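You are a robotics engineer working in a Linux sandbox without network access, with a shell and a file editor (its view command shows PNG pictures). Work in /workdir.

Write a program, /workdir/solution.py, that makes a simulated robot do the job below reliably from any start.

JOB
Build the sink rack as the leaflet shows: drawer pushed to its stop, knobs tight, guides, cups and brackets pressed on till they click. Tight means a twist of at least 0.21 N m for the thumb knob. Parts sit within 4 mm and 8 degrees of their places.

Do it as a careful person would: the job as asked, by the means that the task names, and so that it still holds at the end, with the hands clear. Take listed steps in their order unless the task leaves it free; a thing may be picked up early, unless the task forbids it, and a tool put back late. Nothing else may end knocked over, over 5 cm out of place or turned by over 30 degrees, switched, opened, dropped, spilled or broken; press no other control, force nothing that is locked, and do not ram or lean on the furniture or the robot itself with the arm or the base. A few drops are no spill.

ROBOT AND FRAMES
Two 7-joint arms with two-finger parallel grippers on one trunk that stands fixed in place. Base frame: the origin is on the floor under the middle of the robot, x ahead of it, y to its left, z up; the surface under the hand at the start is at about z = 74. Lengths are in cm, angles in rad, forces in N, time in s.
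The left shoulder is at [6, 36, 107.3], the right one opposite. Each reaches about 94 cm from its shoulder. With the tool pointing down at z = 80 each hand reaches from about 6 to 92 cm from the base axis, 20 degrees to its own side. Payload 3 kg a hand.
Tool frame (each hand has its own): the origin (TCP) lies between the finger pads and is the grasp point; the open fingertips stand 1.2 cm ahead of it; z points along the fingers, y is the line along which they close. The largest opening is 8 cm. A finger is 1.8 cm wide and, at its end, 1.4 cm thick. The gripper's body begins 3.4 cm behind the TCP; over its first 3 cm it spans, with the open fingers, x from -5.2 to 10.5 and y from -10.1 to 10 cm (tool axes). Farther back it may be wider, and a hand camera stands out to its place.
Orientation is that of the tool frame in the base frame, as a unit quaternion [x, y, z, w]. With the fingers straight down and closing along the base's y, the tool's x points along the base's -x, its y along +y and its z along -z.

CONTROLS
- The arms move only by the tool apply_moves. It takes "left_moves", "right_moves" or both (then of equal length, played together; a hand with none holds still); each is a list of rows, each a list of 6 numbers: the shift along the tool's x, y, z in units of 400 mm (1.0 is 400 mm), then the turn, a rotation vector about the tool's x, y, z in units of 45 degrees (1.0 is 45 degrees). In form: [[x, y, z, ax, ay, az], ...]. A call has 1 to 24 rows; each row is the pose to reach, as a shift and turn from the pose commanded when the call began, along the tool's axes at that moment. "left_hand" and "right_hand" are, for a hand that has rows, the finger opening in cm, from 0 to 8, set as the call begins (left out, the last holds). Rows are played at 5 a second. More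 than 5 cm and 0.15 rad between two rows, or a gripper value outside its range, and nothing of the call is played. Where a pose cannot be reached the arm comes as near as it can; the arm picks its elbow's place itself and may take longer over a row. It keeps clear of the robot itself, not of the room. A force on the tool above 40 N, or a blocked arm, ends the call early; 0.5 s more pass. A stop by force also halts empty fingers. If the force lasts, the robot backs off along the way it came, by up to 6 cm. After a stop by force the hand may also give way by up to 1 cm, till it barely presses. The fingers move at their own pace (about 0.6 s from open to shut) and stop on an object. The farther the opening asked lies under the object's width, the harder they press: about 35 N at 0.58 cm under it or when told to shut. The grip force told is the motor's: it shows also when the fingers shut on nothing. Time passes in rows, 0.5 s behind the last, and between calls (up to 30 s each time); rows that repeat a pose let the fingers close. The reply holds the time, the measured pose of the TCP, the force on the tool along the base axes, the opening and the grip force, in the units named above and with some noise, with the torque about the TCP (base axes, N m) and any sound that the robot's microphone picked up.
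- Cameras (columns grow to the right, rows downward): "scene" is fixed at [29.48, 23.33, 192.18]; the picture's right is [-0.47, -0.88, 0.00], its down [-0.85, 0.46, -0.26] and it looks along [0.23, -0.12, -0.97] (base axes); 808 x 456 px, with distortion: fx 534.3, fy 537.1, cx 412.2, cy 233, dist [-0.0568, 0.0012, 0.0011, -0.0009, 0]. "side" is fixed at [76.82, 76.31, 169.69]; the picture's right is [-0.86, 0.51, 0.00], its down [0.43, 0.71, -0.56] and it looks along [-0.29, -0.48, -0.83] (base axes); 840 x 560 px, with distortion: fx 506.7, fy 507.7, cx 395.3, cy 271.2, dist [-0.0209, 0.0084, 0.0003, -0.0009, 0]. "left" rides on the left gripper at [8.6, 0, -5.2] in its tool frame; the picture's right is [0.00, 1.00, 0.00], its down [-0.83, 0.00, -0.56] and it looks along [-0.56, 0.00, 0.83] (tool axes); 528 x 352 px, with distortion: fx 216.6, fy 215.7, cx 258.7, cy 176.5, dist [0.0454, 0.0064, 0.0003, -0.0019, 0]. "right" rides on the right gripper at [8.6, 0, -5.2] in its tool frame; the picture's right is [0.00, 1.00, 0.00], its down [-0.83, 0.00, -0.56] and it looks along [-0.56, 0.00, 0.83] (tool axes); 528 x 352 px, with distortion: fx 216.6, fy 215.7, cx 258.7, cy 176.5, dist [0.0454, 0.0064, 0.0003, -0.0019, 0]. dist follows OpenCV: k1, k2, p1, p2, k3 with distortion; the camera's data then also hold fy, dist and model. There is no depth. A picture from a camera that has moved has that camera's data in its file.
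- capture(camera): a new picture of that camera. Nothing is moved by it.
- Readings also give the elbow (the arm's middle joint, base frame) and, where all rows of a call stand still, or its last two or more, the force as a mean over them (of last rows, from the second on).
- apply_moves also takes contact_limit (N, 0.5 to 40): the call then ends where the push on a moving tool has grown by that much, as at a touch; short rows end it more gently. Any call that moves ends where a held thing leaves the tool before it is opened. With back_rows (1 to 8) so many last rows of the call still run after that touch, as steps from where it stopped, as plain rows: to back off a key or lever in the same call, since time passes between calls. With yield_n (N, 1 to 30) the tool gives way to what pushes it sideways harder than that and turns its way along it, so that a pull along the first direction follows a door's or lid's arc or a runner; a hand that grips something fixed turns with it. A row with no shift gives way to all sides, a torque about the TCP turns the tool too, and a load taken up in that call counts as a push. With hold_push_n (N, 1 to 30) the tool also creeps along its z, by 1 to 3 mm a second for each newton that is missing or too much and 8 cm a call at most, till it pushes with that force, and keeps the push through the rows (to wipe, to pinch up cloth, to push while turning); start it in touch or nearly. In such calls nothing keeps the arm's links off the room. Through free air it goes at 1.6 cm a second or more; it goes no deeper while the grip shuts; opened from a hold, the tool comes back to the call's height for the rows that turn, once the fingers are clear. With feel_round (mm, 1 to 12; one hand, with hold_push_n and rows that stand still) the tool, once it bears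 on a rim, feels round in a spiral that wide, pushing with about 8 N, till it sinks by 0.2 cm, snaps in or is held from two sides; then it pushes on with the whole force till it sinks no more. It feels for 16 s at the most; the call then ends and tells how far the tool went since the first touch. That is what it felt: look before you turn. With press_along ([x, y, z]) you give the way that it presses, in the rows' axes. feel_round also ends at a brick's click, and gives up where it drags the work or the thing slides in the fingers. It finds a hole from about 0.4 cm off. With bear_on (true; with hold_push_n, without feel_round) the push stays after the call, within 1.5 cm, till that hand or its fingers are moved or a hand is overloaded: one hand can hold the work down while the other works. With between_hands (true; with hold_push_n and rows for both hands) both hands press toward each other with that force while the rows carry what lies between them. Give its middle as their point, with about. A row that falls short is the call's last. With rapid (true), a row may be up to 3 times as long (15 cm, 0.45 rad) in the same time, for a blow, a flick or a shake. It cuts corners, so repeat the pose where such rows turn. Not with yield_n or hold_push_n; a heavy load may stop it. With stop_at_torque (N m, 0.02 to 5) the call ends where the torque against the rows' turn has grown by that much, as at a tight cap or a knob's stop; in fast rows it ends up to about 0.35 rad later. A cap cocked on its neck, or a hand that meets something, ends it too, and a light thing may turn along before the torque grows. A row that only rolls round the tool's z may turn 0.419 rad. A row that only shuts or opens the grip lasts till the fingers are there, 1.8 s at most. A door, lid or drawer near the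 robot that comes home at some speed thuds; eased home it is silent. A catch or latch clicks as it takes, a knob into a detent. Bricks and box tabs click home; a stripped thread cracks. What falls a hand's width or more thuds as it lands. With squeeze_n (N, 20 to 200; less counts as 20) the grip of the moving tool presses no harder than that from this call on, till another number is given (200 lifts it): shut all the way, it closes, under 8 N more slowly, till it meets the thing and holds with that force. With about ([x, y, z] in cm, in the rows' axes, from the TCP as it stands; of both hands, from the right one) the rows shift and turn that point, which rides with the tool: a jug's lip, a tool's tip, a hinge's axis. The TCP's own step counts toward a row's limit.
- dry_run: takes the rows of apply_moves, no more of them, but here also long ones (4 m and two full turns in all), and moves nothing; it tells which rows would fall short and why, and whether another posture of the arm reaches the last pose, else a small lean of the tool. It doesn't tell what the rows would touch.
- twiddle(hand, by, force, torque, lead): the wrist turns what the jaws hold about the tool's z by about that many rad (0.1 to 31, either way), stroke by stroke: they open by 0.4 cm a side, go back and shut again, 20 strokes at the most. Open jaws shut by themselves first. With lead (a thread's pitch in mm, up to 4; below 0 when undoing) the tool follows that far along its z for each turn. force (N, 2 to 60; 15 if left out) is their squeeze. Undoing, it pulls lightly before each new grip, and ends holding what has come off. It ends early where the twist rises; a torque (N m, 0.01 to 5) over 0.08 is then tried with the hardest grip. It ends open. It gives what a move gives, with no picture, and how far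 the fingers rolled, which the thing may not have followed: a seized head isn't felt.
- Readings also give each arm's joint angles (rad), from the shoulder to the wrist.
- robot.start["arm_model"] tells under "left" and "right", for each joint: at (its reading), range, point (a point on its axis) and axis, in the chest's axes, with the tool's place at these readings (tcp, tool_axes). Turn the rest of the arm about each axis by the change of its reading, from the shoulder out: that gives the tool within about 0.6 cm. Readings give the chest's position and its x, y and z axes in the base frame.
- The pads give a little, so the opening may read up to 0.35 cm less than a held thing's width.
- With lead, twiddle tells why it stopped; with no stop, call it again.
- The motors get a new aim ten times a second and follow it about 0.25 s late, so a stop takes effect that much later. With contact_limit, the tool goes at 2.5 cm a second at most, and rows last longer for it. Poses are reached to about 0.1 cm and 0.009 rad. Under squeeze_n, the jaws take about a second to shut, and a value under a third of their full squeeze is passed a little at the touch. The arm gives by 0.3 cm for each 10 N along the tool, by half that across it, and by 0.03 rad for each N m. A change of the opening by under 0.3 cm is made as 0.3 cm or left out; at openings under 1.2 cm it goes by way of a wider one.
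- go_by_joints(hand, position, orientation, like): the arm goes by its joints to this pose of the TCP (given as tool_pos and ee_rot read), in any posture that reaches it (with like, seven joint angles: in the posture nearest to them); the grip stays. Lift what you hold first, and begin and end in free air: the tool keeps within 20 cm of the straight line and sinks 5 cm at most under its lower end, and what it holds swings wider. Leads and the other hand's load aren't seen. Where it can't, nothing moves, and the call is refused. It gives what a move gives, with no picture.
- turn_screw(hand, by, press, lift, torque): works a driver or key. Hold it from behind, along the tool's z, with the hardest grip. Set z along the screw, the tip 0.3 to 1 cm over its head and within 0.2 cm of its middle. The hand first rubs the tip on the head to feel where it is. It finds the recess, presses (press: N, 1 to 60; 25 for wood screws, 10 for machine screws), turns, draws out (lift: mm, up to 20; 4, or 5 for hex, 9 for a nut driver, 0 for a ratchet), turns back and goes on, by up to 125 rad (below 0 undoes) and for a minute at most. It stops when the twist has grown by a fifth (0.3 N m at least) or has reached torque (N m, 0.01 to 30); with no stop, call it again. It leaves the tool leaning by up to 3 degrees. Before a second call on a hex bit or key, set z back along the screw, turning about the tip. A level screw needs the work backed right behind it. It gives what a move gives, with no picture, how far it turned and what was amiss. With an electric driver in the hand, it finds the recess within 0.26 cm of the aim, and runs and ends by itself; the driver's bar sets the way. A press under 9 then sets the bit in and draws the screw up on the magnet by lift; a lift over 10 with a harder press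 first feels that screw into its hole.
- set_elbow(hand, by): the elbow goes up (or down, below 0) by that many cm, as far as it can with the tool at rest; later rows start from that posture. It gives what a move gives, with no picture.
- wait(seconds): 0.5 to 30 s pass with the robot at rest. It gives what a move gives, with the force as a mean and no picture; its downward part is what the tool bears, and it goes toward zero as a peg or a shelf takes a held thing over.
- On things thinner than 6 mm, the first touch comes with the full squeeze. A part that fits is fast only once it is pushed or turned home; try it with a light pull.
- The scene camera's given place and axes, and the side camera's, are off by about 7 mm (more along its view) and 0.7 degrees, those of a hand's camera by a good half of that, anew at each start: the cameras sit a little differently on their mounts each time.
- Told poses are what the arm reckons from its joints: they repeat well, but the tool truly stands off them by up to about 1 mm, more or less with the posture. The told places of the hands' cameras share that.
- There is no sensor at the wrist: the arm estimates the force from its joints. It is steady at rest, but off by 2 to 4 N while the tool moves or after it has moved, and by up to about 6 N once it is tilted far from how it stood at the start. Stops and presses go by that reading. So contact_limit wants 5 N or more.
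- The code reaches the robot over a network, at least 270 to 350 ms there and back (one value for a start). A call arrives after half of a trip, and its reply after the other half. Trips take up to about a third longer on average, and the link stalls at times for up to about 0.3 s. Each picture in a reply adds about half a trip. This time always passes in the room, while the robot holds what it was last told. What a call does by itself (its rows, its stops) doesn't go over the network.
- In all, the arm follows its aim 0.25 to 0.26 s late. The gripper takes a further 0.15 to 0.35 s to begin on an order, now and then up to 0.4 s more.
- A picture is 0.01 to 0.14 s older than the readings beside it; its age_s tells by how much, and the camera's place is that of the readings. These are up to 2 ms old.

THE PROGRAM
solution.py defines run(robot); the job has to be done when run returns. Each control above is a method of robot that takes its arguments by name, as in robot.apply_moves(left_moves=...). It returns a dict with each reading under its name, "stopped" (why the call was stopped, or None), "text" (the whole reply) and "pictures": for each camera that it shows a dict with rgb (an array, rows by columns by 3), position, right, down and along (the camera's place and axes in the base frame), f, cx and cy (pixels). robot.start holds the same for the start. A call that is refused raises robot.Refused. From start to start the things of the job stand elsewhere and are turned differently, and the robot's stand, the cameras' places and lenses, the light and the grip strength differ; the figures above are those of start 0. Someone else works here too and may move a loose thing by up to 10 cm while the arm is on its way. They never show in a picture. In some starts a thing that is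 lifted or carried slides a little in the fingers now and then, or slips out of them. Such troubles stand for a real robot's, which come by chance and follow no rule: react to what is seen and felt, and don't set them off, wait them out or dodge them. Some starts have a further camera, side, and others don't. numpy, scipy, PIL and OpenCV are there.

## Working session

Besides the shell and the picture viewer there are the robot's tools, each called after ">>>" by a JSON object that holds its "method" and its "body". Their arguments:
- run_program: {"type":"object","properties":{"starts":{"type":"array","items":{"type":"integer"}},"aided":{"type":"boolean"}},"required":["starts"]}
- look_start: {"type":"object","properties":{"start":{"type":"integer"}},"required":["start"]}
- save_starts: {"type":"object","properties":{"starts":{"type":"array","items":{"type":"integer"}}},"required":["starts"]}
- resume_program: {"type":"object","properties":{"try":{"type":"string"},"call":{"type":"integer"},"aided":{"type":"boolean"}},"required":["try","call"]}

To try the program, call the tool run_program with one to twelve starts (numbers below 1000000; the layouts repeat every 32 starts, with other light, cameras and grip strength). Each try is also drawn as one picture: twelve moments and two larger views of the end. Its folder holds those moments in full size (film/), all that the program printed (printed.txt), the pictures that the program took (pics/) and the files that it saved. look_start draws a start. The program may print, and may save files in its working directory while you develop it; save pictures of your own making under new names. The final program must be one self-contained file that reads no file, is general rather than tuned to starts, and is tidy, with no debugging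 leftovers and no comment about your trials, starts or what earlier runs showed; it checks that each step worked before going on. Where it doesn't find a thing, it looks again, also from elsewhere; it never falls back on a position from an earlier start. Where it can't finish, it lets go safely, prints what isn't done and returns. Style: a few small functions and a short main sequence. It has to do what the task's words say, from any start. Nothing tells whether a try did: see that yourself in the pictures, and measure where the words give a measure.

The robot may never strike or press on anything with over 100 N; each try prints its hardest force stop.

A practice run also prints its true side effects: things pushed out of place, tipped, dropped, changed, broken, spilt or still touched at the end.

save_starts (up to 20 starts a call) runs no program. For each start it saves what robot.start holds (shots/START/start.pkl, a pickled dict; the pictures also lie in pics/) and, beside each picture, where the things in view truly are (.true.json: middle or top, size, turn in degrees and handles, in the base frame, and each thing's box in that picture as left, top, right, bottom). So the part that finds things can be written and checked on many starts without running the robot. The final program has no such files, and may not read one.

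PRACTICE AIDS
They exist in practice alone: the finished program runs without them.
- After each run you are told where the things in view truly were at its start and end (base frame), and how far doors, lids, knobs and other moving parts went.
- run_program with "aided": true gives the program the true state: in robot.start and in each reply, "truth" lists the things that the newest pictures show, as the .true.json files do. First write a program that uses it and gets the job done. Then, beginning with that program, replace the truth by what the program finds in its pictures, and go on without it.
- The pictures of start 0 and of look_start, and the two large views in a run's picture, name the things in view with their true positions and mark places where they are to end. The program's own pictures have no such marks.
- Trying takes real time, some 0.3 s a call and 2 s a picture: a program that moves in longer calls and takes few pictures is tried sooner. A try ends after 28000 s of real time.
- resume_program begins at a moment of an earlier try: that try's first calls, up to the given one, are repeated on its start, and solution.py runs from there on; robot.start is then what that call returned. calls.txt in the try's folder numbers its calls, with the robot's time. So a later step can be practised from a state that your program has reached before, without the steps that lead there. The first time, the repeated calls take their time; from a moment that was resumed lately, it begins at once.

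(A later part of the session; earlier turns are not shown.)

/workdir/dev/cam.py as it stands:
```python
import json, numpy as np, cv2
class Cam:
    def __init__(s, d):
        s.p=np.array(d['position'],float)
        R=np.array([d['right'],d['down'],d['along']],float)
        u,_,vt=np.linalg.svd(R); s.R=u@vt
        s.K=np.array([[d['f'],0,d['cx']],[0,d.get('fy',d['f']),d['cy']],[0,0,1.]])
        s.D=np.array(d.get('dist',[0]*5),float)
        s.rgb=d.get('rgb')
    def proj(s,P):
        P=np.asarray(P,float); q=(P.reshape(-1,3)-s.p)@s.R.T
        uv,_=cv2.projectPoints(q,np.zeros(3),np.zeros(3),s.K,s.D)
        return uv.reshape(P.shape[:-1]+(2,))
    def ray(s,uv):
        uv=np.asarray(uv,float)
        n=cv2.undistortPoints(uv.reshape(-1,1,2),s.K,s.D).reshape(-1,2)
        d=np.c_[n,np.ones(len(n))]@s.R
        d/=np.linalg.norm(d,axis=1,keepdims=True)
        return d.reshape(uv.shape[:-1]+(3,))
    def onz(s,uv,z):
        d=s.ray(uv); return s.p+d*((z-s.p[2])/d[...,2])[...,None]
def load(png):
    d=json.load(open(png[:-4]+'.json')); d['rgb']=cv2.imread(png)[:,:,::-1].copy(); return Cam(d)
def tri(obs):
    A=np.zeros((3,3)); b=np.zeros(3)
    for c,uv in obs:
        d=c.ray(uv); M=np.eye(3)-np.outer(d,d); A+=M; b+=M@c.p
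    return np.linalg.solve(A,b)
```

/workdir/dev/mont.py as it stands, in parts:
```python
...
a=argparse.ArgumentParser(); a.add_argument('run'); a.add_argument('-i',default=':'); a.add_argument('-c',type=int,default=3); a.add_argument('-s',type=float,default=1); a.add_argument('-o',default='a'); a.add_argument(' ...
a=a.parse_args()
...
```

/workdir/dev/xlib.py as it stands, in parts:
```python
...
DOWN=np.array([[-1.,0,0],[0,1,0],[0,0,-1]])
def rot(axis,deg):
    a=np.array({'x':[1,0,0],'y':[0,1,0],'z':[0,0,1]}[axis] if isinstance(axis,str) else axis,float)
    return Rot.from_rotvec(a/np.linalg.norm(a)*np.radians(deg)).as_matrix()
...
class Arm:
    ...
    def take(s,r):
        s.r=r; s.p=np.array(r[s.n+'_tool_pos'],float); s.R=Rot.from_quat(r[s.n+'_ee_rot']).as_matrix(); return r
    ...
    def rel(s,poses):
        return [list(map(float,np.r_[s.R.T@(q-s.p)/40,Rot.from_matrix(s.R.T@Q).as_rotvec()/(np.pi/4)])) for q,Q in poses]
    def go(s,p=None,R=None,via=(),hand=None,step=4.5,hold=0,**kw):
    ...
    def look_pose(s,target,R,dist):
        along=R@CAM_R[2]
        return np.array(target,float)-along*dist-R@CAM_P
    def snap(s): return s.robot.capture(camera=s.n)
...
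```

>>> {"method": "run_program", "body": {"starts": [0,1,2,3]}}

```text
start 0: the program ran to its end; ended at 14 s after 12 calls; force stops 0; side effects: none; picture: runs/008_start0/film.png
truly, at the start (base frame, cm): rack base middle [57.7, 16.5, 75.9], turned -87.0 degrees; rack drawer middle [62.7, -9.0, 77.4], turned -90.0 degrees; rack post middle [50.3, 57.6, 81.4], turned -90.0 degrees; rack post middle [50.3, 51.2, 81.4], turned -90.0 degrees; rack post middle [50.3, 44.8, 81.4], turned -90.0 degrees; rack post middle [50.3, 38.4, 81.4], turned -90.0 degrees; rack shelf middle [62.3, 48.0, 76.0], turned -90.0 degrees; rag rod middle [42.2, -13.0, 75.7], turned -90.0 degrees; drawer guide middle [63.2, -34.2, 74.5], turned 34.0 degrees; drawer guide middle [38.5, -31.9, 74.5], turned 21.0 degrees; thumb knob middle [62.3, 65.5, 75.4], turned 144.0 degrees; thumb knob middle [46.0, 59.4, 75.9], turned -95.0 degrees; thumb knob middle [42.9, 54.7, 75.8], turned -156.0 degrees; thumb knob middle [38.7, 38.6, 75.8], turned 159.0 degrees; brush cup middle [73.3, 8.1, 76.4], turned -6.0 degrees; rail bracket middle [49.1, -3.5, 75.2], turned -130.0 degrees
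truly, at the end (base frame, cm): rack base middle [57.7, 16.5, 75.9], turned -87.0 degrees; rack drawer middle [62.7, -9.0, 77.4], turned -90.0 degrees; rack post middle [50.3, 57.6, 81.4], turned -90.0 degrees; rack post middle [50.3, 51.2, 81.4], turned -90.0 degrees; rack post middle [50.3, 44.8, 81.4], turned -90.0 degrees; rack post middle [50.3, 38.4, 81.4], turned -90.0 degrees; rack shelf middle [62.3, 48.0, 76.0], turned -90.0 degrees; rag rod middle [42.2, -13.0, 75.7], turned -90.0 degrees; drawer guide middle [63.2, -34.2, 74.5], turned 34.0 degrees; drawer guide middle [38.5, -31.9, 74.5], turned 21.0 degrees; thumb knob middle [62.3, 65.5, 75.4], turned 144.0 degrees; thumb knob middle [46.0, 59.4, 75.9], turned -95.0 degrees; thumb knob middle [42.9, 54.7, 75.8], turned -156.0 degrees; thumb knob middle [38.7, 38.6, 75.8], turned 159.0 degrees; brush cup middle [73.3, 8.1, 76.4], turned -6.0 degrees; rail bracket middle [49.1, -3.5, 75.2], turned -130.0 degrees
09:40:20 09:40:40 12.6

start 1: the program ran to its end; ended at 13 s after 12 calls; force stops 0; side effects: none; picture: runs/008_start1/film.png
truly, at the start (base frame, cm): rack base middle [55.1, 2.6, 75.9], turned -95.0 degrees; rack drawer middle [57.7, -24.0, 77.4], turned -90.0 degrees; rack post middle [45.3, 42.6, 81.4], turned -90.0 degrees; rack post middle [45.3, 36.2, 81.4], turned -90.0 degrees; rack post middle [45.3, 29.8, 81.4], turned -90.0 degrees; rack post middle [45.3, 23.4, 81.4], turned -90.0 degrees; rack shelf middle [57.3, 33.0, 76.0], turned -90.0 degrees; rag rod middle [44.6, -36.0, 75.4], turned -88.0 degrees; drawer guide middle [70.0, -32.7, 74.5], turned -35.0 degrees; drawer guide middle [70.9, -23.0, 74.5], turned 157.0 degrees; thumb knob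 middle [31.5, 30.9, 75.4], turned 179.0 degrees; thumb knob middle [41.6, 55.9, 75.4], turned 79.0 degrees; thumb knob middle [42.3, 41.9, 75.8], turned -30.0 degrees; thumb knob middle [36.4, 4.2, 75.4], turned -33.0 degrees; brush cup middle [38.8, -9.7, 76.4], turned 150.0 degrees; rail bracket middle [51.6, -43.4, 74.8], turned 147.0 degrees
truly, at the end (base frame, cm): rack base middle [55.1, 2.6, 75.9], turned -95.0 degrees; rack drawer middle [57.7, -24.0, 77.4], turned -90.0 degrees; rack post middle [45.3, 42.6, 81.4], turned -90.0 degrees; rack post middle [45.3, 36.2, 81.4], turned -90.0 degrees; rack post middle [45.3, 29.8, 81.4], turned -90.0 degrees; rack post middle [45.3, 23.4, 81.4], turned -90.0 degrees; rack shelf middle [57.3, 33.0, 76.0], turned -90.0 degrees; rag rod middle [44.6, -36.0, 75.4], turned -88.0 degrees; drawer guide middle [70.0, -32.7, 74.5], turned -35.0 degrees; drawer guide middle [70.9, -23.0, 74.5], turned 157.0 degrees; thumb knob middle [31.5, 30.9, 75.4], turned 179.0 degrees; thumb knob middle [41.6, 55.9, 75.4], turned 79.0 degrees; thumb knob middle [42.3, 41.9, 75.8], turned -30.0 degrees; thumb knob middle [36.4, 4.2, 75.4], turned -33.0 degrees; brush cup middle [38.8, -9.7, 76.4], turned 150.0 degrees; rail bracket middle [51.6, -43.4, 74.8], turned 147.0 degrees
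09:40:24 09:40:44 11.8

start 2: the program ran to its end; ended at 13 s after 12 calls; force stops 0; side effects: none; picture: runs/008_start2/film.png
truly, at the start (base frame, cm): rack base middle [68.9, 5.5, 75.9], turned -85.0 degrees; rack drawer middle [72.7, -19.0, 77.4], turned -90.0 degrees; rack post middle [60.3, 47.6, 81.4], turned -90.0 degrees; rack post middle [60.3, 41.2, 81.4], turned -90.0 degrees; rack post middle [60.3, 34.8, 81.4], turned -90.0 degrees; rack post middle [60.3, 28.4, 81.4], turned -90.0 degrees; rack shelf middle [72.3, 38.0, 76.0], turned -90.0 degrees; rag rod middle [46.7, -14.1, 74.8], turned 87.0 degrees; drawer guide middle [58.6, -44.9, 74.5], turned 46.0 degrees; drawer guide middle [73.3, -44.9, 74.5], turned 110.0 degrees; thumb knob middle [64.8, 60.6, 75.4], turned 79.0 degrees; thumb knob middle [52.3, 46.8, 75.8], turned -177.0 degrees; thumb knob middle [84.2, 29.1, 75.4], turned 148.0 degrees; thumb knob middle [55.2, 8.5, 75.4], turned 144.0 degrees; brush cup middle [58.4, -13.6, 77.9], turned -90.0 degrees; rail bracket middle [44.9, -35.2, 74.8], turned -114.0 degrees
truly, at the end (base frame, cm): rack base middle [68.9, 5.5, 75.9], turned -85.0 degrees; rack drawer middle [72.7, -19.0, 77.4], turned -90.0 degrees; rack post middle [60.3, 47.6, 81.4], turned -90.0 degrees; rack post middle [60.3, 41.2, 81.4], turned -90.0 degrees; rack post middle [60.3, 34.8, 81.4], turned -90.0 degrees; rack post middle [60.3, 28.4, 81.4], turned -90.0 degrees; rack shelf middle [72.3, 38.0, 76.0], turned -90.0 degrees; rag rod middle [46.7, -14.1, 74.8], turned 87.0 degrees; drawer guide middle [58.6, -44.9, 74.5], turned 46.0 degrees; drawer guide middle [73.3, -44.9, 74.5], turned 110.0 degrees; thumb knob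 middle [64.8, 60.6, 75.4], turned 79.0 degrees; thumb knob middle [52.3, 46.8, 75.8], turned -177.0 degrees; thumb knob middle [84.2, 29.1, 75.4], turned 148.0 degrees; thumb knob middle [55.2, 8.5, 75.4], turned 144.0 degrees; brush cup middle [58.4, -13.6, 77.9], turned -90.0 degrees; rail bracket middle [44.9, -35.2, 74.8], turned -114.0 degrees
09:40:21 09:40:39 11.8

start 3: the program ran to its end; ended at 15 s after 12 calls; force stops 0; side effects: none; picture: runs/008_start3/film.png
truly, at the start (base frame, cm): rack base middle [58.7, 8.4, 75.9], turned -87.0 degrees; rack drawer middle [62.7, -19.0, 77.4], turned -90.0 degrees; rack post middle [51.5, 47.8, 81.4], turned -87.0 degrees; rack post middle [51.8, 41.4, 81.4], turned -87.0 degrees; rack post middle [52.1, 35.0, 81.4], turned -87.0 degrees; rack post middle [52.5, 28.6, 81.4], turned -87.0 degrees; rack shelf middle [63.9, 38.9, 76.0], turned -87.0 degrees; rag rod middle [37.4, -20.1, 74.7], turned 88.0 degrees; drawer guide middle [54.8, -44.3, 74.5], turned 37.0 degrees; drawer guide middle [41.2, -43.4, 74.5], turned -36.0 degrees; thumb knob middle [35.8, 35.3, 75.4], turned 157.0 degrees; thumb knob middle [55.3, 56.3, 75.3], turned -38.0 degrees; thumb knob middle [43.3, 35.3, 75.8], turned 12.0 degrees; thumb knob middle [44.9, 8.9, 75.4], turned -93.0 degrees; brush cup middle [42.7, -3.9, 76.4], turned 0.0 degrees; rail bracket middle [67.5, -44.4, 74.8], turned -75.0 degrees
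truly, at the end (base frame, cm): rack base middle [58.7, 8.4, 75.9], turned -87.0 degrees; rack drawer middle [62.7, -19.0, 77.4], turned -90.0 degrees; rack post middle [51.5, 47.8, 81.4], turned -87.0 degrees; rack post middle [51.8, 41.4, 81.4], turned -87.0 degrees; rack post middle [52.1, 35.0, 81.4], turned -87.0 degrees; rack post middle [52.5, 28.6, 81.4], turned -87.0 degrees; rack shelf middle [63.9, 38.9, 76.0], turned -87.0 degrees; rag rod middle [37.4, -20.1, 74.7], turned 88.0 degrees; drawer guide middle [54.8, -44.3, 74.5], turned 37.0 degrees; drawer guide middle [41.2, -43.4, 74.5], turned -36.0 degrees; thumb knob middle [35.8, 35.3, 75.4], turned 157.0 degrees; thumb knob middle [55.3, 56.3, 75.3], turned -38.0 degrees; thumb knob middle [43.3, 35.3, 75.8], turned 12.0 degrees; thumb knob middle [44.9, 8.9, 75.4], turned -93.0 degrees; brush cup middle [42.7, -3.9, 76.4], turned 0.0 degrees; rail bracket middle [67.5, -44.4, 74.8], turned -75.0 degrees
09:40:21 09:40:41 13.3
```

```bash
cd /workdir
cat > dev/crop.py <<'E'
import cv2,glob,numpy as np,sys
sys.path.insert(0,'/workdir/dev')
from cam import *
def pics(run,k=''):
    run=sorted(glob.glob('/workdir/runs/%03d_*'%run))[0] if isinstance(run,int) else '/workdir/runs/'+run
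    return [f for f in sorted(glob.glob(run+'/pics/*%s.png'%k),key=lambda f:int(f.split('/')[-1].split('_')[0])) if '/000_' not in f]
def crop(c,P,half,s,g=1.3):
    u,v=c.proj(P); r=half*c.K[0,0]/((np.array(P)-c.p)@c.R[2])
    k=s/(2*r); M=np.array([[-k,0,s/2+k*u],[0,-k,s/2+k*v]])
    im=cv2.warpAffine(c.rgb[:,:,::-1],M,(s,s),flags=cv2.INTER_CUBIC)
    return (255*(im/255.)**(1/g)).astype(np.uint8),M
def grid(ims,n):
    ims=list(ims)
    while len(ims)%n: ims.append(ims[0]*0)
    return np.vstack([np.hstack(ims[i:i+n]) for i in range(0,len(ims),n)])
E
cd dev; python3 - <<'E'
from crop import *
fs=pics(6); c=[load(f) for f in fs]
print(c[6].onz((527-(310/1.15),351-(1075-810)/1.15),75))
B=[72.9,-26.3,74.9]
ims=[crop(c[i],B,3.6,420)[0] for i in (5,6,7,8)]+[crop(c[i],[49.1,-3.5,75.2],3.6,420)[0] for i in (9,10,12,22)]
ims+=[crop(c[i],[73.3,6.1,75.4],5,420,1.8)[0] for i in (13,14,15)]+[crop(c[12],[52,-11,75.4],5,420,1.8)[0]]
cv2.imwrite('../v/a.png',grid(ims,4))
E
```

```text
[ 73.34693688 -28.89387602  75.        ]
```

View /workdir/v/a.png

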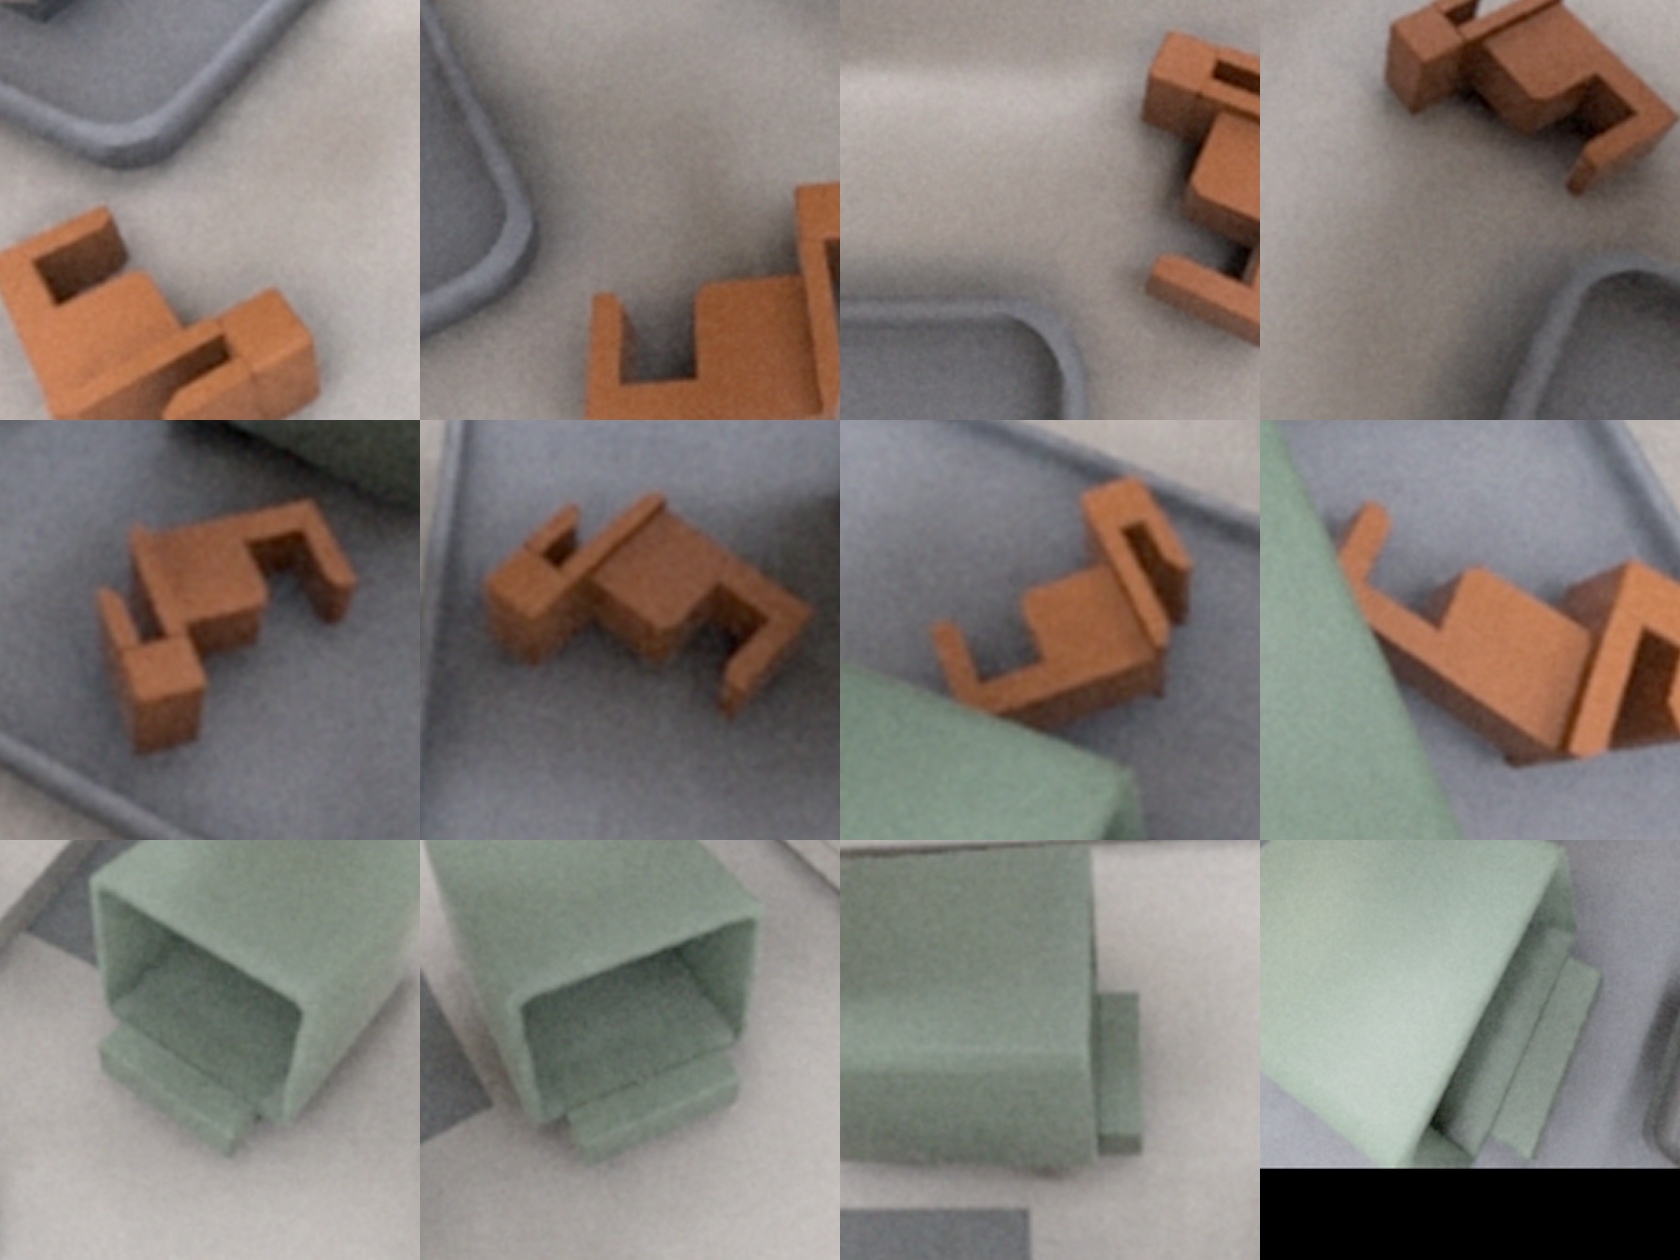

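```bash
cd /workdir/dev; python3 - <<'E'
import pickle,numpy as np,cv2,json
from scipy.spatial.transform import Rotation as Rot
np.set_printoptions(precision=3,suppress=True,linewidth=200)
ims=[]
for s in range(32):
    d=pickle.load(open(f'../shots/{s}/start.pkl','rb'))
    o=[]
    for h in ('left','right'):
        p=d['pictures'][h]; R=Rot.from_quat(d[h+'_ee_rot']).as_matrix()
        o+=[R.T@(p['position']-d[h+'_tool_pos']),R.T@p['along'],p['f'],p['cx'],p['cy'],p['dist'][:1]]
    if s<10: print(s,*o)
    t=json.load(open(f'../shots/{s}/pics/000_scene.true.json'))['things']
    if s<12: ims.append(d['pictures']['right']['rgb'][::-1,::-1,::-1].copy())
    print(t[1]['centre'][:2],t[1]['yaw'],np.array(t[0]['centre'][:2])-t[1]['centre'][:2],np.array(t[6]['centre'][:2])-t[1]['centre'][:2],t[6]['yaw'],end=' | ' if s>=10 else '\n')
from crop import grid
cv2.imwrite('../v/a.png',cv2.resize(grid(ims,4),None,fx=.8,fy=.8))
E
```

```text
0 [ 8.63 -0.04 -5.24] [-0.562 -0.001  0.827] 216.6 258.7 176.5 [0.045] [ 8.74 -0.04 -5.22] [-0.562 -0.     0.827] 216.6 258.7 176.5 [0.045]
[62.7, -9.0] -90.0 [-5.  25.5] [-0.4 57. ] -90.0
1 [ 8.67 -0.01 -5.21] [-0.562  0.001  0.827] 216.6 258.7 176.5 [0.045] [ 8.72   0.023 -5.2  ] [-0.562  0.001  0.827] 216.6 258.7 176.5 [0.045]
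[57.7, -24.0] -90.0 [-2.6 26.6] [-0.4 57. ] -90.0
2 [ 8.61   0.047 -5.24 ] [-0.563  0.     0.827] 216.6 258.7 176.5 [0.045] [ 8.53  -0.023 -5.207] [-0.562  0.002  0.827] 216.6 258.7 176.5 [0.045]
[72.7, -19.0] -90.0 [-3.8 24.5] [-0.4 57. ] -90.0
3 [ 8.67  0.02 -5.24] [-0.563  0.     0.827] 216.6 258.7 176.5 [0.045] [ 8.56   0.12  -5.193] [-0.563  0.     0.826] 216.6 258.7 176.5 [0.045]
[62.7, -19.0] -90.0 [-4.  27.4] [ 1.2 57.9] -87.0
4 [ 8.619  0.029 -5.267] [-0.56   0.003  0.828] 216.6 258.7 176.5 [0.045] [ 8.53 -0.01 -5.2 ] [-0.561  0.002  0.828] 216.6 258.7 176.5 [0.045]
[62.7, -14.0] -90.0 [-1.8 26.5] [-0.4 57. ] -90.0
5 [ 8.62   0.017 -5.25 ] [-0.561 -0.002  0.827] 216.6 258.7 176.5 [0.045] [ 8.57 -0.05 -5.19] [-0.562 -0.002  0.827] 216.6 258.7 176.5 [0.045]
[77.7, -29.0] -90.0 [-7.  24.9] [-2.8 55.1] -90.0
6 [ 8.65  -0.013 -5.23 ] [-0.562 -0.001  0.827] 216.6 258.7 176.5 [0.045] [ 8.71  -0.083 -5.22 ] [-0.561  0.     0.828] 216.6 258.7 176.5 [0.045]
[57.7, -19.0] -90.0 [-1.5 26.7] [-0.4 57. ] -90.0
7 [ 8.61 -0.01 -5.21] [-0.563  0.001  0.827] 216.6 258.7 176.5 [0.045] [ 8.65 -0.05 -5.23] [-0.562  0.     0.827] 216.6 258.7 176.5 [0.045]
[67.7, -19.0] -90.0 [-4.  27.6] [ 1.5 57.7] -87.0
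8 [ 8.63  0.05 -5.23] [-0.563  0.001  0.827] 216.6 258.7 176.5 [0.045] [ 8.57  0.01 -5.21] [-0.563  0.     0.827] 216.6 258.7 176.5 [0.045]
[72.7, -14.0] -90.0 [-3.  26.2] [-0.4 57. ] -90.0
9 [ 8.63  -0.013 -5.22 ] [-0.563  0.     0.826] 216.6 258.7 176.5 [0.045] [ 8.71 -0.09 -5.2 ] [-0.564  0.001  0.826] 216.6 258.7 176.5 [0.045]
[72.7, -19.0] -90.0 [-3.9 26.5] [-0.4 57. ] -90.0
[60.2, -13.1] -5.0 [-1.9 26.8] [ 2.1 56.1] -90.0 | [67.7, -19.0] -90.0 [-2.  24.2] [-0.4 57. ] -90.0 | [57.7, -29.0] -90.0 [-2.3 25.7] [-0.4 57. ] -90.0 | [62.7, -19.0] -90.0 [-4.4 24.4] [ 1.4 57.3] -88.0 | [62.7, -14.0] -90.0 [-1.7 25.6] [-0.4 57. ] -90.0 | [67.7, -19.0] -90.0 [-2.7 29.2] [-1.2 57.9] -90.0 | [77.7, -14.0] -90.0 [-1.5 24.7] [ 1.3 57.6] -87.0 | [72.7, -9.0] -90.0 [-4.4 28.3] [-0.4 57. ] -90.0 | [57.7, -24.0] -90.0 [-3.5 25.3] [-0.4 57. ] -90.0 | [72.7, -14.0] -90.0 [-4.2 25.5] [-0.9 55.2] -89.0 | [72.7, -14.0] -90.0 [-3.1 26.5] [-0.4 57. ] -90.0 | [77.7, -14.0] -90.0 [-3.1 23.8] [-0.4 57. ] -90.0 | [67.7, -14.0] -90.0 [-4.4 27.6] [-0.4 57. ] -90.0 | [72.7, -24.0] -90.0 [-4.9 25.2] [-0.4 57. ] -90.0 | [62.7, -14.0] -90.0 [-4.8 28.7] [-0.4 57. ] -90.0 | [67.7, -9.0] -90.0 [-2.2 25.1] [-0.4 57. ] -90.0 | [72.7, -29.0] -90.0 [-2.3 26.9] [-0.4 57. ] -90.0 | [62.7, -9.0] -90.0 [-1.6 25.2] [-0.4 57. ] -90.0 | [77.7, -24.0] -90.0 [-3.7 25.3] [-0.4 57. ] -90.0 | [67.7, -14.0] -90.0 [-3.6 26.9] [-2.7 57.1] -91.0 | [62.7, -29.0] -90.0 [-3.2 26.2] [-0.4 57. ] -90.0 | [64.5, -23.4] 92.0 [-1.9 25.1] [ 1.1 54.4] -94.0 | 
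```

View /workdir/v/a.png

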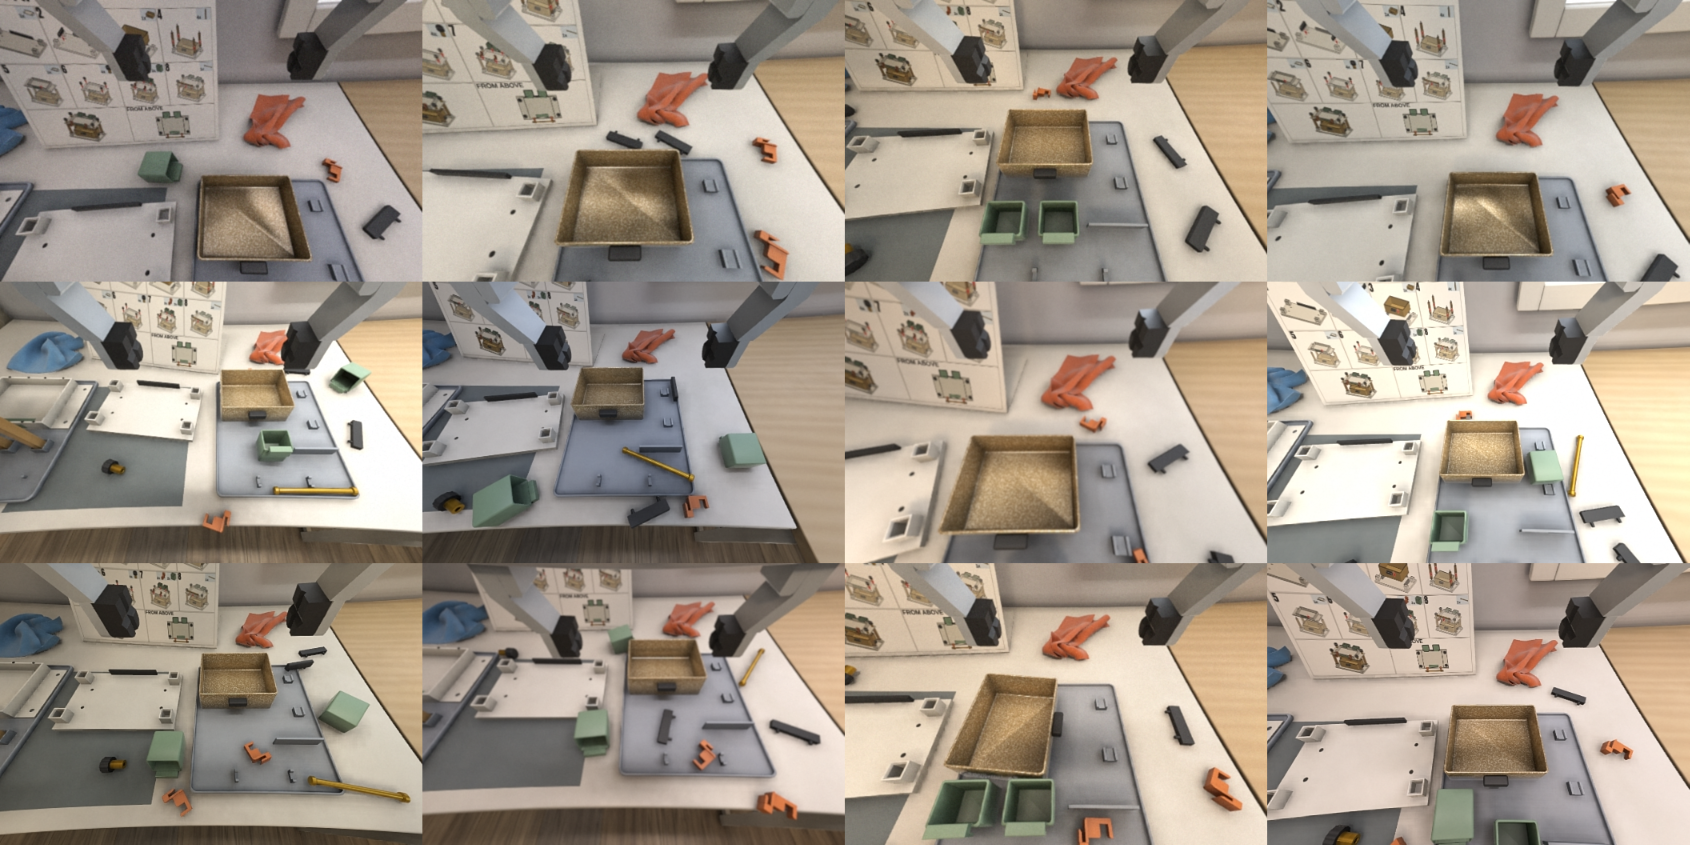

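```bash
mkdir -p /workdir/src; cd /workdir/src; cat > a_geom.py <<'E'
import itertools

import cv2
import numpy as np
from scipy.spatial.transform import Rotation

# ---------------------------------------------------------------- geometry
# Lengths are in cm. A pose is a 4 x 4 matrix.

X, Y, Z = np.eye(3)


def unit(v):
    return v / np.linalg.norm(v, axis=-1, keepdims=True)


def shift(*v):
    pose = np.eye(4)
    pose[:3, 3] = np.ravel(v)
    return pose


def turn(axis, degrees):
    pose = np.eye(4)
    pose[:3, :3] = cv2.Rodrigues(unit(np.asarray(axis, float)) * np.radians(degrees))[0]
    return pose


def frame(origin, approach, closing):
    """Pose with its z along `approach` and its y along `closing`."""
    z = unit(np.asarray(approach, float))
    y = unit(closing - np.dot(closing, z) * z)
    pose = shift(origin)
    pose[:3, :3] = np.column_stack([np.cross(y, z), y, z])
    return pose


def inv(pose):
    out = np.eye(4)
    out[:3, :3] = pose[:3, :3].T
    out[:3, 3] = -pose[:3, :3].T @ pose[:3, 3]
    return out


def carry(pose, points):
    return np.asarray(points, float) @ pose[:3, :3].T + pose[:3, 3]


def twist(pose):
    """Shift and rotation vector of a pose."""
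    return np.r_[pose[:3, 3], Rotation.from_matrix(pose[:3, :3]).as_rotvec()]


def untwist(six):
    pose = shift(six[:3])
    pose[:3, :3] = cv2.Rodrigues(np.array(six[3:], float))[0]
    return pose


def gap(a, b):
    """Distance and angle (degrees) between two poses."""
    six = twist(inv(a) @ b)
    return np.linalg.norm(six[:3]), np.degrees(np.linalg.norm(six[3:]))


def circle(radius, a=0.0, b=0.0, sides=20):
    angles = np.arange(sides) * 2 * np.pi / sides
    return np.c_[a + radius * np.cos(angles), b + radius * np.sin(angles)]


def spaced(a, b, pitch):
    """Points at the middles of equal steps from a to b."""
    count = max(1, int(round(np.linalg.norm(b - a) / pitch)))
    return a + np.outer((np.arange(count) + 0.5) / count, b - a)


class Prism:
    """A convex outline drawn out along one axis; `curved` marks an outline that stands for a curve."""

    def __init__(self, outline, low, high, axis=2, curved=False, pose=np.eye(4)):
        flat = np.array(outline, float)
        if cv2.contourArea(flat.astype(np.float32), oriented=True) < 0:
            flat = flat[::-1]
        count = len(flat)
        self.curved = curved
        rings = [np.roll(np.c_[flat, np.full(count, level)], axis + 1, axis=1) for level in sorted((low, high))]
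        self.corners = carry(pose, np.vstack(rings))
        bottom, top = self.corners[:count], self.corners[count:]
        up = pose[:3, axis]
        sides = unit(np.cross(np.roll(bottom, -1, axis=0) - bottom, up))
        self.normals = np.vstack([sides, -up, up])
        self.offsets = np.r_[(sides * bottom).sum(1), -up @ bottom[0], up @ top[0]]
        self.edges = []
        for i in range(count):
            j = (i + 1) % count
            self.edges += [(bottom[i], bottom[j], sides[i], -up, False), (top[i], top[j], sides[i], up, False),
                           (bottom[j], top[j], sides[i], sides[j], curved)]


def box(xs, ys, zs, pose=np.eye(4)):
    return Prism([(xs[0], ys[0]), (xs[1], ys[0]), (xs[1], ys[1]), (xs[0], ys[1])], *zs, pose=pose)


def rod(radius, low, high, a=0.0, b=0.0, axis=2):
    return Prism(circle(radius, a, b), low, high, axis, curved=True)


class Shape:
    """A union of prisms. `marks` are closed outlines on top faces, as (outline, height)."""

    def __init__(self, pieces, marks=(), pitch=0.3):
        self.pieces = pieces
        self.corners = np.vstack([piece.corners for piece in pieces])
        self.middle = (self.corners.min(0) + self.corners.max(0)) / 2
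        self.radius = np.linalg.norm(self.corners - self.middle, axis=1).max()
        self.normals = np.vstack([piece.normals for piece in pieces])
        self.offsets = np.concatenate([piece.offsets for piece in pieces])
        self.firsts = np.cumsum([0] + [len(piece.offsets) for piece in pieces[:-1]])
        edges = [edge for piece in pieces for edge in piece.edges]
        solid_count = len(edges)
        for outline, height in marks:
            ring = np.c_[outline, np.full(len(outline), height)]
            edges += [(a, b, Z, Z, False) for a, b in zip(ring, np.roll(ring, -1, axis=0))]
        runs = [spaced(a, b, pitch) for a, b, *_ in edges]
        edge_of = np.repeat(np.arange(len(edges)), [len(run) for run in runs])
        points = np.vstack(runs)
        start, end, face_a, face_b, curved = (np.array(column)[edge_of] for column in zip(*edges))
        along = unit(end - start)
        is_mark = edge_of >= solid_count
        keep = is_mark | np.where(curved, self.depth(points + 0.01 * face_a) > 0, self.is_crease(points, along, face_a))
        self.points, self.along, self.curved, self.is_mark = points[keep], along[keep], curved[keep], is_mark[keep]
        self.face_a, self.face_b = face_a[keep], face_b[keep]

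    def depth(self, points):
        """About the distance from the surface, below zero inside."""
        return np.maximum.reduceat(points @ self.normals.T - self.offsets, self.firsts, axis=1).min(1)

    def is_crease(self, points, along, face):
        """Whether the union really has an edge there, not a seam in a flat face or inside it."""
        across = np.cross(along, face)
        angles = (np.arange(24) + 0.5) * np.pi / 12
        inside = sum(self.depth(points + 0.02 * (np.cos(a) * face + np.sin(a) * across)) < 1e-6 for a in angles)
        return (inside != 12) & (inside < 23)

    def hides(self, points, eye):
        """Whether the shape lies between each point and the eye."""
        near = points @ self.normals.T - self.offsets + 0.012
        slope = (eye @ self.normals.T - self.offsets + 0.012) - near
        crossing = -near / np.where(np.abs(slope) < 1e-9, 1e-9, slope)
        enter = np.maximum.reduceat(np.where(slope < -1e-9, crossing, 0.0), self.firsts, axis=1)
        leave = np.minimum.reduceat(np.where(slope < -1e-9, 1.0, crossing), self.firsts, axis=1)
        return (enter < np.minimum(leave, 1.0)).any(1)

    def seen_from(self, eye):
        """Indices of the edge points that show from the eye."""
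        to_eye = eye - self.points
        front_a, front_b = (to_eye * self.face_a).sum(1) > 0, (to_eye * self.face_b).sum(1) > 0
        index = np.flatnonzero(np.where(self.curved, front_a != front_b, front_a | front_b))
        return index[~self.hides(self.points[index], eye)]
E
cat > /workdir/dev/devfit.py <<'E'
"""offline bundle with dimensions"""
import sys; sys.path.insert(0,'/workdir/src'); sys.path.insert(0,'/workdir/dev')
from a_geom import *
import json,glob
from crop import pics,grid
class V:
    def __init__(s,png):
        d=json.load(open(png[:-4]+'.json')); s.name=png; s.arm='left' if 'left' in png else 'right'
        s.rgb=cv2.imread(png)[:,:,::-1].copy(); s.img=cv2.GaussianBlur(s.rgb.astype(np.float32),(0,0),0.6)
        R=np.array([d['right'],d['down'],d['along']]).T; u,_,vt=np.linalg.svd(R)
        s.told=shift(d['position']); s.told[:3,:3]=u@vt; s.fix=np.eye(4); s.own=np.eye(4)
        s.f=np.array([d['f'],d['fy']]); s.c=np.array([d['cx'],d['cy']]); s.D=d['dist']
    @property
    def pose(s): return s.told@s.fix@s.own
    def pix(s,q):
        n=q[:,:2]/q[:,2:]; r=(n**2).sum(1,keepdims=True); k1,k2,p1,p2,k3=s.D; x,y=n[:,:1],n[:,1:]
        return (n*(1+r*(k1+r*(k2+r*k3)))+np.c_[2*p1*x*y+p2*(r+2*x*x),p1*(r+2*y*y)+2*p2*x*y])*s.f+s.c
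    def proj(s,P): return s.pix(carry(inv(s.pose),np.reshape(P,(-1,3))))
    def ray(s,uv):
        K=np.array([[s.f[0],0,s.c[0]],[0,s.f[1],s.c[1]],[0,0,1]])
        n=cv2.undistortPoints(np.array(uv,float).reshape(-1,1,2),K,np.array(s.D,float)).reshape(-1,2)
        return unit(np.c_[n,np.ones(len(n))]@s.pose[:3,:3].T)
    def onz(s,uv,z):
        d=s.ray(uv); p=s.pose[:3,3]; return p+d*((z-p[2])/d[:,2:])
def match(v,uv,nrm,L):
    s=np.arange(-L-1,L+1.01,0.5); tan=nrm[:,::-1]*[1,-1]
    prof=0
    for t in (-1.,0,1.):
        m=(uv[:,None]+s[None,:,None]*nrm[:,None]+t*tan[:,None]).astype(np.float32)
        prof=prof+cv2.remap(v.img,m[...,0],m[...,1],cv2.INTER_CUBIC,borderMode=cv2.BORDER_REPLICATE)/3
    g=np.linalg.norm(prof[:,2:]-prof[:,:-2],axis=2); s=s[1:-1]
    pk=(g[:,1:-1]>=g[:,:-2])&(g[:,1:-1]>g[:,2:])
    sc=np.where(pk,g[:,1:-1]*np.exp(-0.5*(s[1:-1]/(0.6*L))**2),0); k=sc.argmax(1); i=np.arange(len(k))
    a,b,c=g[i,k],g[i,k+1],g[i,k+2]
    off=s[k+1]+0.25*(a-c)/np.minimum(a-2*b+c,-1e-6)
    st=np.where(sc[i,k]>0,b,0)
    return np.where(st>0,off,0),st
def samples(v,shape,pose,occ=()):
    eye=v.pose[:3,3]; i=shape.seen_from(carry(inv(pose),eye)); P=carry(pose,shape.points[i])
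    q=carry(inv(v.pose),P); ok=q[:,2]>2
    for sh,po in occ: ok&=~sh.hides(carry(inv(po),P),carry(inv(po),eye))
    i,P,q=i[ok],P[ok],q[ok]
    uv=v.pix(q); t=v.proj(P+0.01*shape.along[i]@pose[:3,:3].T)-uv
    ok=(uv>3).all(1)&(uv<[524,348]).all(1)&(np.abs(q[:,:2]/q[:,2:])<1.5).all(1)
    if getattr(v,'mask',None) is not None:
        u=np.clip(uv.round().astype(int),0,[527,351]); ok&=~v.mask[u[:,1],u[:,0]]
    t=unit(t+1e-12); return i[ok],P[ok],uv[ok],(t[:,::-1]*[1,-1])[ok]
def finger_mask():
    m=np.zeros((352,528),np.uint8)
    cv2.fillPoly(m,[np.array([(55,352),(112,280),(118,242),(176,242),(182,305),(140,352)]),np.array([(375,352),(325,305),(330,242),(400,242),(410,285),(480,352)])],1)
    return m>0
def bundle(items,views,Ls=(6,6,4,3,2,2,1.5,1.5),calib=True,own=None,verbose=True):
    """items: dict(make=fn(**dims)->Shape, dims={}, free=[names], pose, sig=6 prior sigmas, views=[..])"""
    arms=sorted({v.arm for v in views})
    for it in items: it.setdefault('dims',{}); it.setdefault('free',[]); it.setdefault('pose0',it['pose'].copy()); it['shape']=it['make'](**it['dims'])
    for L in Ls:
        cols={}; n=0
        for k,it in enumerate(items): cols[k]=n; n+=6
        for it in items:
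            for f in it['free']:
                if (it['make'],f) not in cols: cols[it['make'],f]=n; n+=1
        for a in arms: cols[a]=n; n+=6
        for v in views: cols[v]=n; n+=6
        H=np.zeros((n,n)); b=np.zeros(n); stats=[]
        for k,it in enumerate(items):
            sh=it['shape']; dP={}
            for f in it['free']:
                s2=it['make'](**{**it['dims'],f:it['dims'][f]+0.002})
                from scipy.spatial import cKDTree
                d,j=cKDTree(np.c_[s2.points,s2.along*0.1]).query(np.c_[sh.points,sh.along*0.1])
                dP[f]=np.where(d[:,None]<0.01,(s2.points[j]-sh.points)/0.002,0)
            for v in it['views']:
                i,P,uv,nr=samples(v,sh,it['pose'],it.get('occ',()))
                if len(i)<3: continue
                r,st=match(v,uv,nr,L); w=st**2/(st**2+12**2)/(1+(r/(0.35*L))**2)**2/0.5**2
                if 'mw' in it: w*=np.where(sh.is_mark[i],it['mw'],1)
                q=carry(inv(v.pose),P); gq=np.c_[nr*v.f/q[:,2:],-((nr*v.f*q[:,:2]).sum(1)/q[:,2]**2)]
                gw=gq@v.pose[:3,:3].T; go=gw@it['pose'][:3,:3]
                J=np.zeros((len(i),n)); J[:,cols[k]:cols[k]+6]=np.c_[gw,np.cross(P-it['pose'][:3,3],gw)]
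                for f in it['free']: J[:,cols[it['make'],f]]=(go*dP[f][i]).sum(1)
                Jc=-np.c_[gq,np.cross(q,gq)]; J[:,cols[v.arm]:cols[v.arm]+6]=Jc; J[:,cols[v]:cols[v]+6]=Jc
                H+=J.T@(J*w[:,None]); b+=J.T@(w*r); stats.append(np.sqrt((w*r*r).sum()/(w.sum()+1e-9)))
            e=np.r_[it['pose'][:3,3]-it['pose0'][:3,3],twist(it['pose']@inv(it['pose0']))[3:]]; s=1/np.array(it.get('sig',[9,9,9,1,1,1]))**2
            c=cols[k]; H[c:c+6,c:c+6]+=np.diag(s); b[c:c+6]-=s*e
        for a in arms:
            c=cols[a]; s=1/np.array([.4]*3+[.008]*3)**2*(1 if calib else 1e9); H[c:c+6,c:c+6]+=np.diag(s)
            if calib: b[c:c+6]-=s*twist([v for v in views if v.arm==a][0].fix)
        for v in views:
            c=cols[v]; s=1/np.array([own or 1e-5]*3+[(own or 1e-5)/100]*3)**2; H[c:c+6,c:c+6]+=np.diag(s); b[c:c+6]-=s*twist(v.own)
        d=np.linalg.solve(H+np.eye(n)*1,b)
        for k,it in enumerate(items):
            e=d[cols[k]:cols[k]+6]; p=it['pose'][:3,3]+e[:3]; it['pose']=untwist(e)@it['pose']; it['pose'][:3,3]=p
            if it['free']:
                it['dims']={**it['dims'],**{f:it['dims'][f]+d[cols[it['make'],f]] for f in it['free']}}; it['shape']=it['make'](**it['dims'])
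        for v in views: v.fix=v.fix@untwist(d[cols[v.arm]:cols[v.arm]+6]); v.own=v.own@untwist(d[cols[v]:cols[v]+6])
    if verbose:
        print('rms',np.mean(stats).round(3))
        for a in arms: t=twist([v for v in views if v.arm==a][0].fix); print(a,t[:3].round(3),np.degrees(t[3:]).round(2))
        for it in items: print(it['make'].__name__,it['pose'][:3,3].round(2),Rotation.from_matrix(it['pose'][:3,:3]).as_euler('ZYX',degrees=True).round(2),{k:round(float(x),3) for k,x in it['dims'].items()})
def show(v,items,s=440,g=1.4,pad=1.15,focus=None,half=None,dots=True):
    it=items[0]; c=focus if focus is not None else carry(it['pose'],it['shape'].middle)
    uv0=v.proj(c)[0]; r=(half or it['shape'].radius*pad)*v.f[0]/carry(inv(v.pose),c)[2]; k=s/2/r
    M=np.array([[-k,0,s/2+k*uv0[0]],[0,-k,s/2+k*uv0[1]]]); im=cv2.warpAffine(v.rgb[:,:,::-1],M,(s,s),flags=cv2.INTER_CUBIC)
    im=(255*(im/255.)**(1/g)).astype(np.uint8)
    for it in items if dots else ():
        i,P,uv,nr=samples(v,it['shape'],it['pose'],it.get('occ',()))
        for u in uv@M[:,:2].T+M[:,2]: cv2.circle(im,(int(u[0]*16),int(u[1]*16)),16,(255,255,0),-1,cv2.LINE_AA,4)
    return im
E
cd /workdir/dev; cat > e1.py <<'E'
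def orbit(A,tg,d,yaws,pitch=0,safe=92):
    first=True
    for y in yaws:
        R=rot('z',y)@rot('y',-pitch)@DOWN
        p=A.look_pose(np.array(tg,float),R,d)
        if first:
            A.go([p[0],p[1],max(p[2],safe)],R,via=[([A.p[0],A.p[1],max(A.p[2],safe)],A.R)])
        first=False
        A.go(p,R,hold=1); r=A.snap(); A.take(r); c=r['pictures'][A.n]
        print('mount',(A.R.T@(c['position']-A.p)).round(2),(A.R.T@c['along']).round(3),(p-A.p).round(2))
def run(robot):
    L=Arm(robot,'left'); Rr=Arm(robot,'right')
    if abs(L.p[1]-19.9)<0.1:   # start 2
        L.go([50,55,108])
        orbit(Rr,[58.4,-14,80],15,[-60,0,60,120,180])
        orbit(Rr,[57,-13.6,79],16,[90,45,0],pitch=30)
        Rr.go([55,-35,108],DOWN,via=[([Rr.p[0],Rr.p[1],100],Rr.R)])
        orbit(L,[55.2,8.5,75.4],11.5,[90,30,-30,-90,-150],safe=100)
        orbit(L,[66,14,76],14,[-150,-90,0,60],safe=96)
        orbit(L,[79,41,77],13,[0,-90,-180],safe=100)
        orbit(L,[66,33,77],16,[-180,-135],safe=100)
        orbit(L,[60.3,28.4,86],13,[0,60,90],safe=100,pitch=15)
    else:
        L.go([50,55,108])
        orbit(Rr,[57,-22,75],14,[-90,-30,30,90],safe=92)
        orbit(Rr,[42,-18,75.5],12.5,[90,30,-30,-90],safe=92)
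        orbit(Rr,[54,-9,78],15,[-60,0,60],safe=92)
        Rr.go([50,-20,104],DOWN,via=[([Rr.p[0],Rr.p[1],100],Rr.R)])
        for w in (0,2,4,6,8): Rr.go(hand=w,hold=3); Rr.snap(); print(Rr.r['right_width'])
        # hand against hand
        RL=np.array([[0,-1.,0],[0,0,-1],[1,0,0]]); RR=np.array([[0,1.,0],[0,0,1],[1,0,0]])
        Rr.go([48,-12,105],rot('z',90)@DOWN); L.go([48,25,105],rot('z',-90)@DOWN)
        print(Rr.R.round(2),L.R.round(2))
        R1=rot('x',45)@rot('z',90)@DOWN; R2=rot('x',-45)@rot('z',-90)@DOWN
        Rr.go([48,-3,105],R1,hand=2); L.go([48,12,105],R2,hand=5); Rr.snap(); L.snap()
        rows=L.rel([(np.array([48,y,105.]),R2) for y in (6,4,3,2,1,0,-1,-2,-3,-4,-5)])
        t=time.time(); r=robot.dry_run(left_moves=rows); print(time.time()-t,r)
        R2=rot('x',-45)@rot('z',0)@DOWN
        L.go([48,15,105],R2)
        rows=L.rel([(np.array([48,y,105.]),R2) for y in (9,8,7,6,5,4,3,2,1,0,-1,-2,-3,-4,-5)])
        print(robot.dry_run(left_moves=rows)['text'])
        t=time.time(); c=L.r['clock']
        r=L.take(robot.go_by_joints(hand='left',position=[50,40,105],orientation=[0.707,0.707,0,0])); print(time.time()-t,c,r['text'])
E
cat xlib.py e1.py > ../solution.py
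```

```text
(no output)
```

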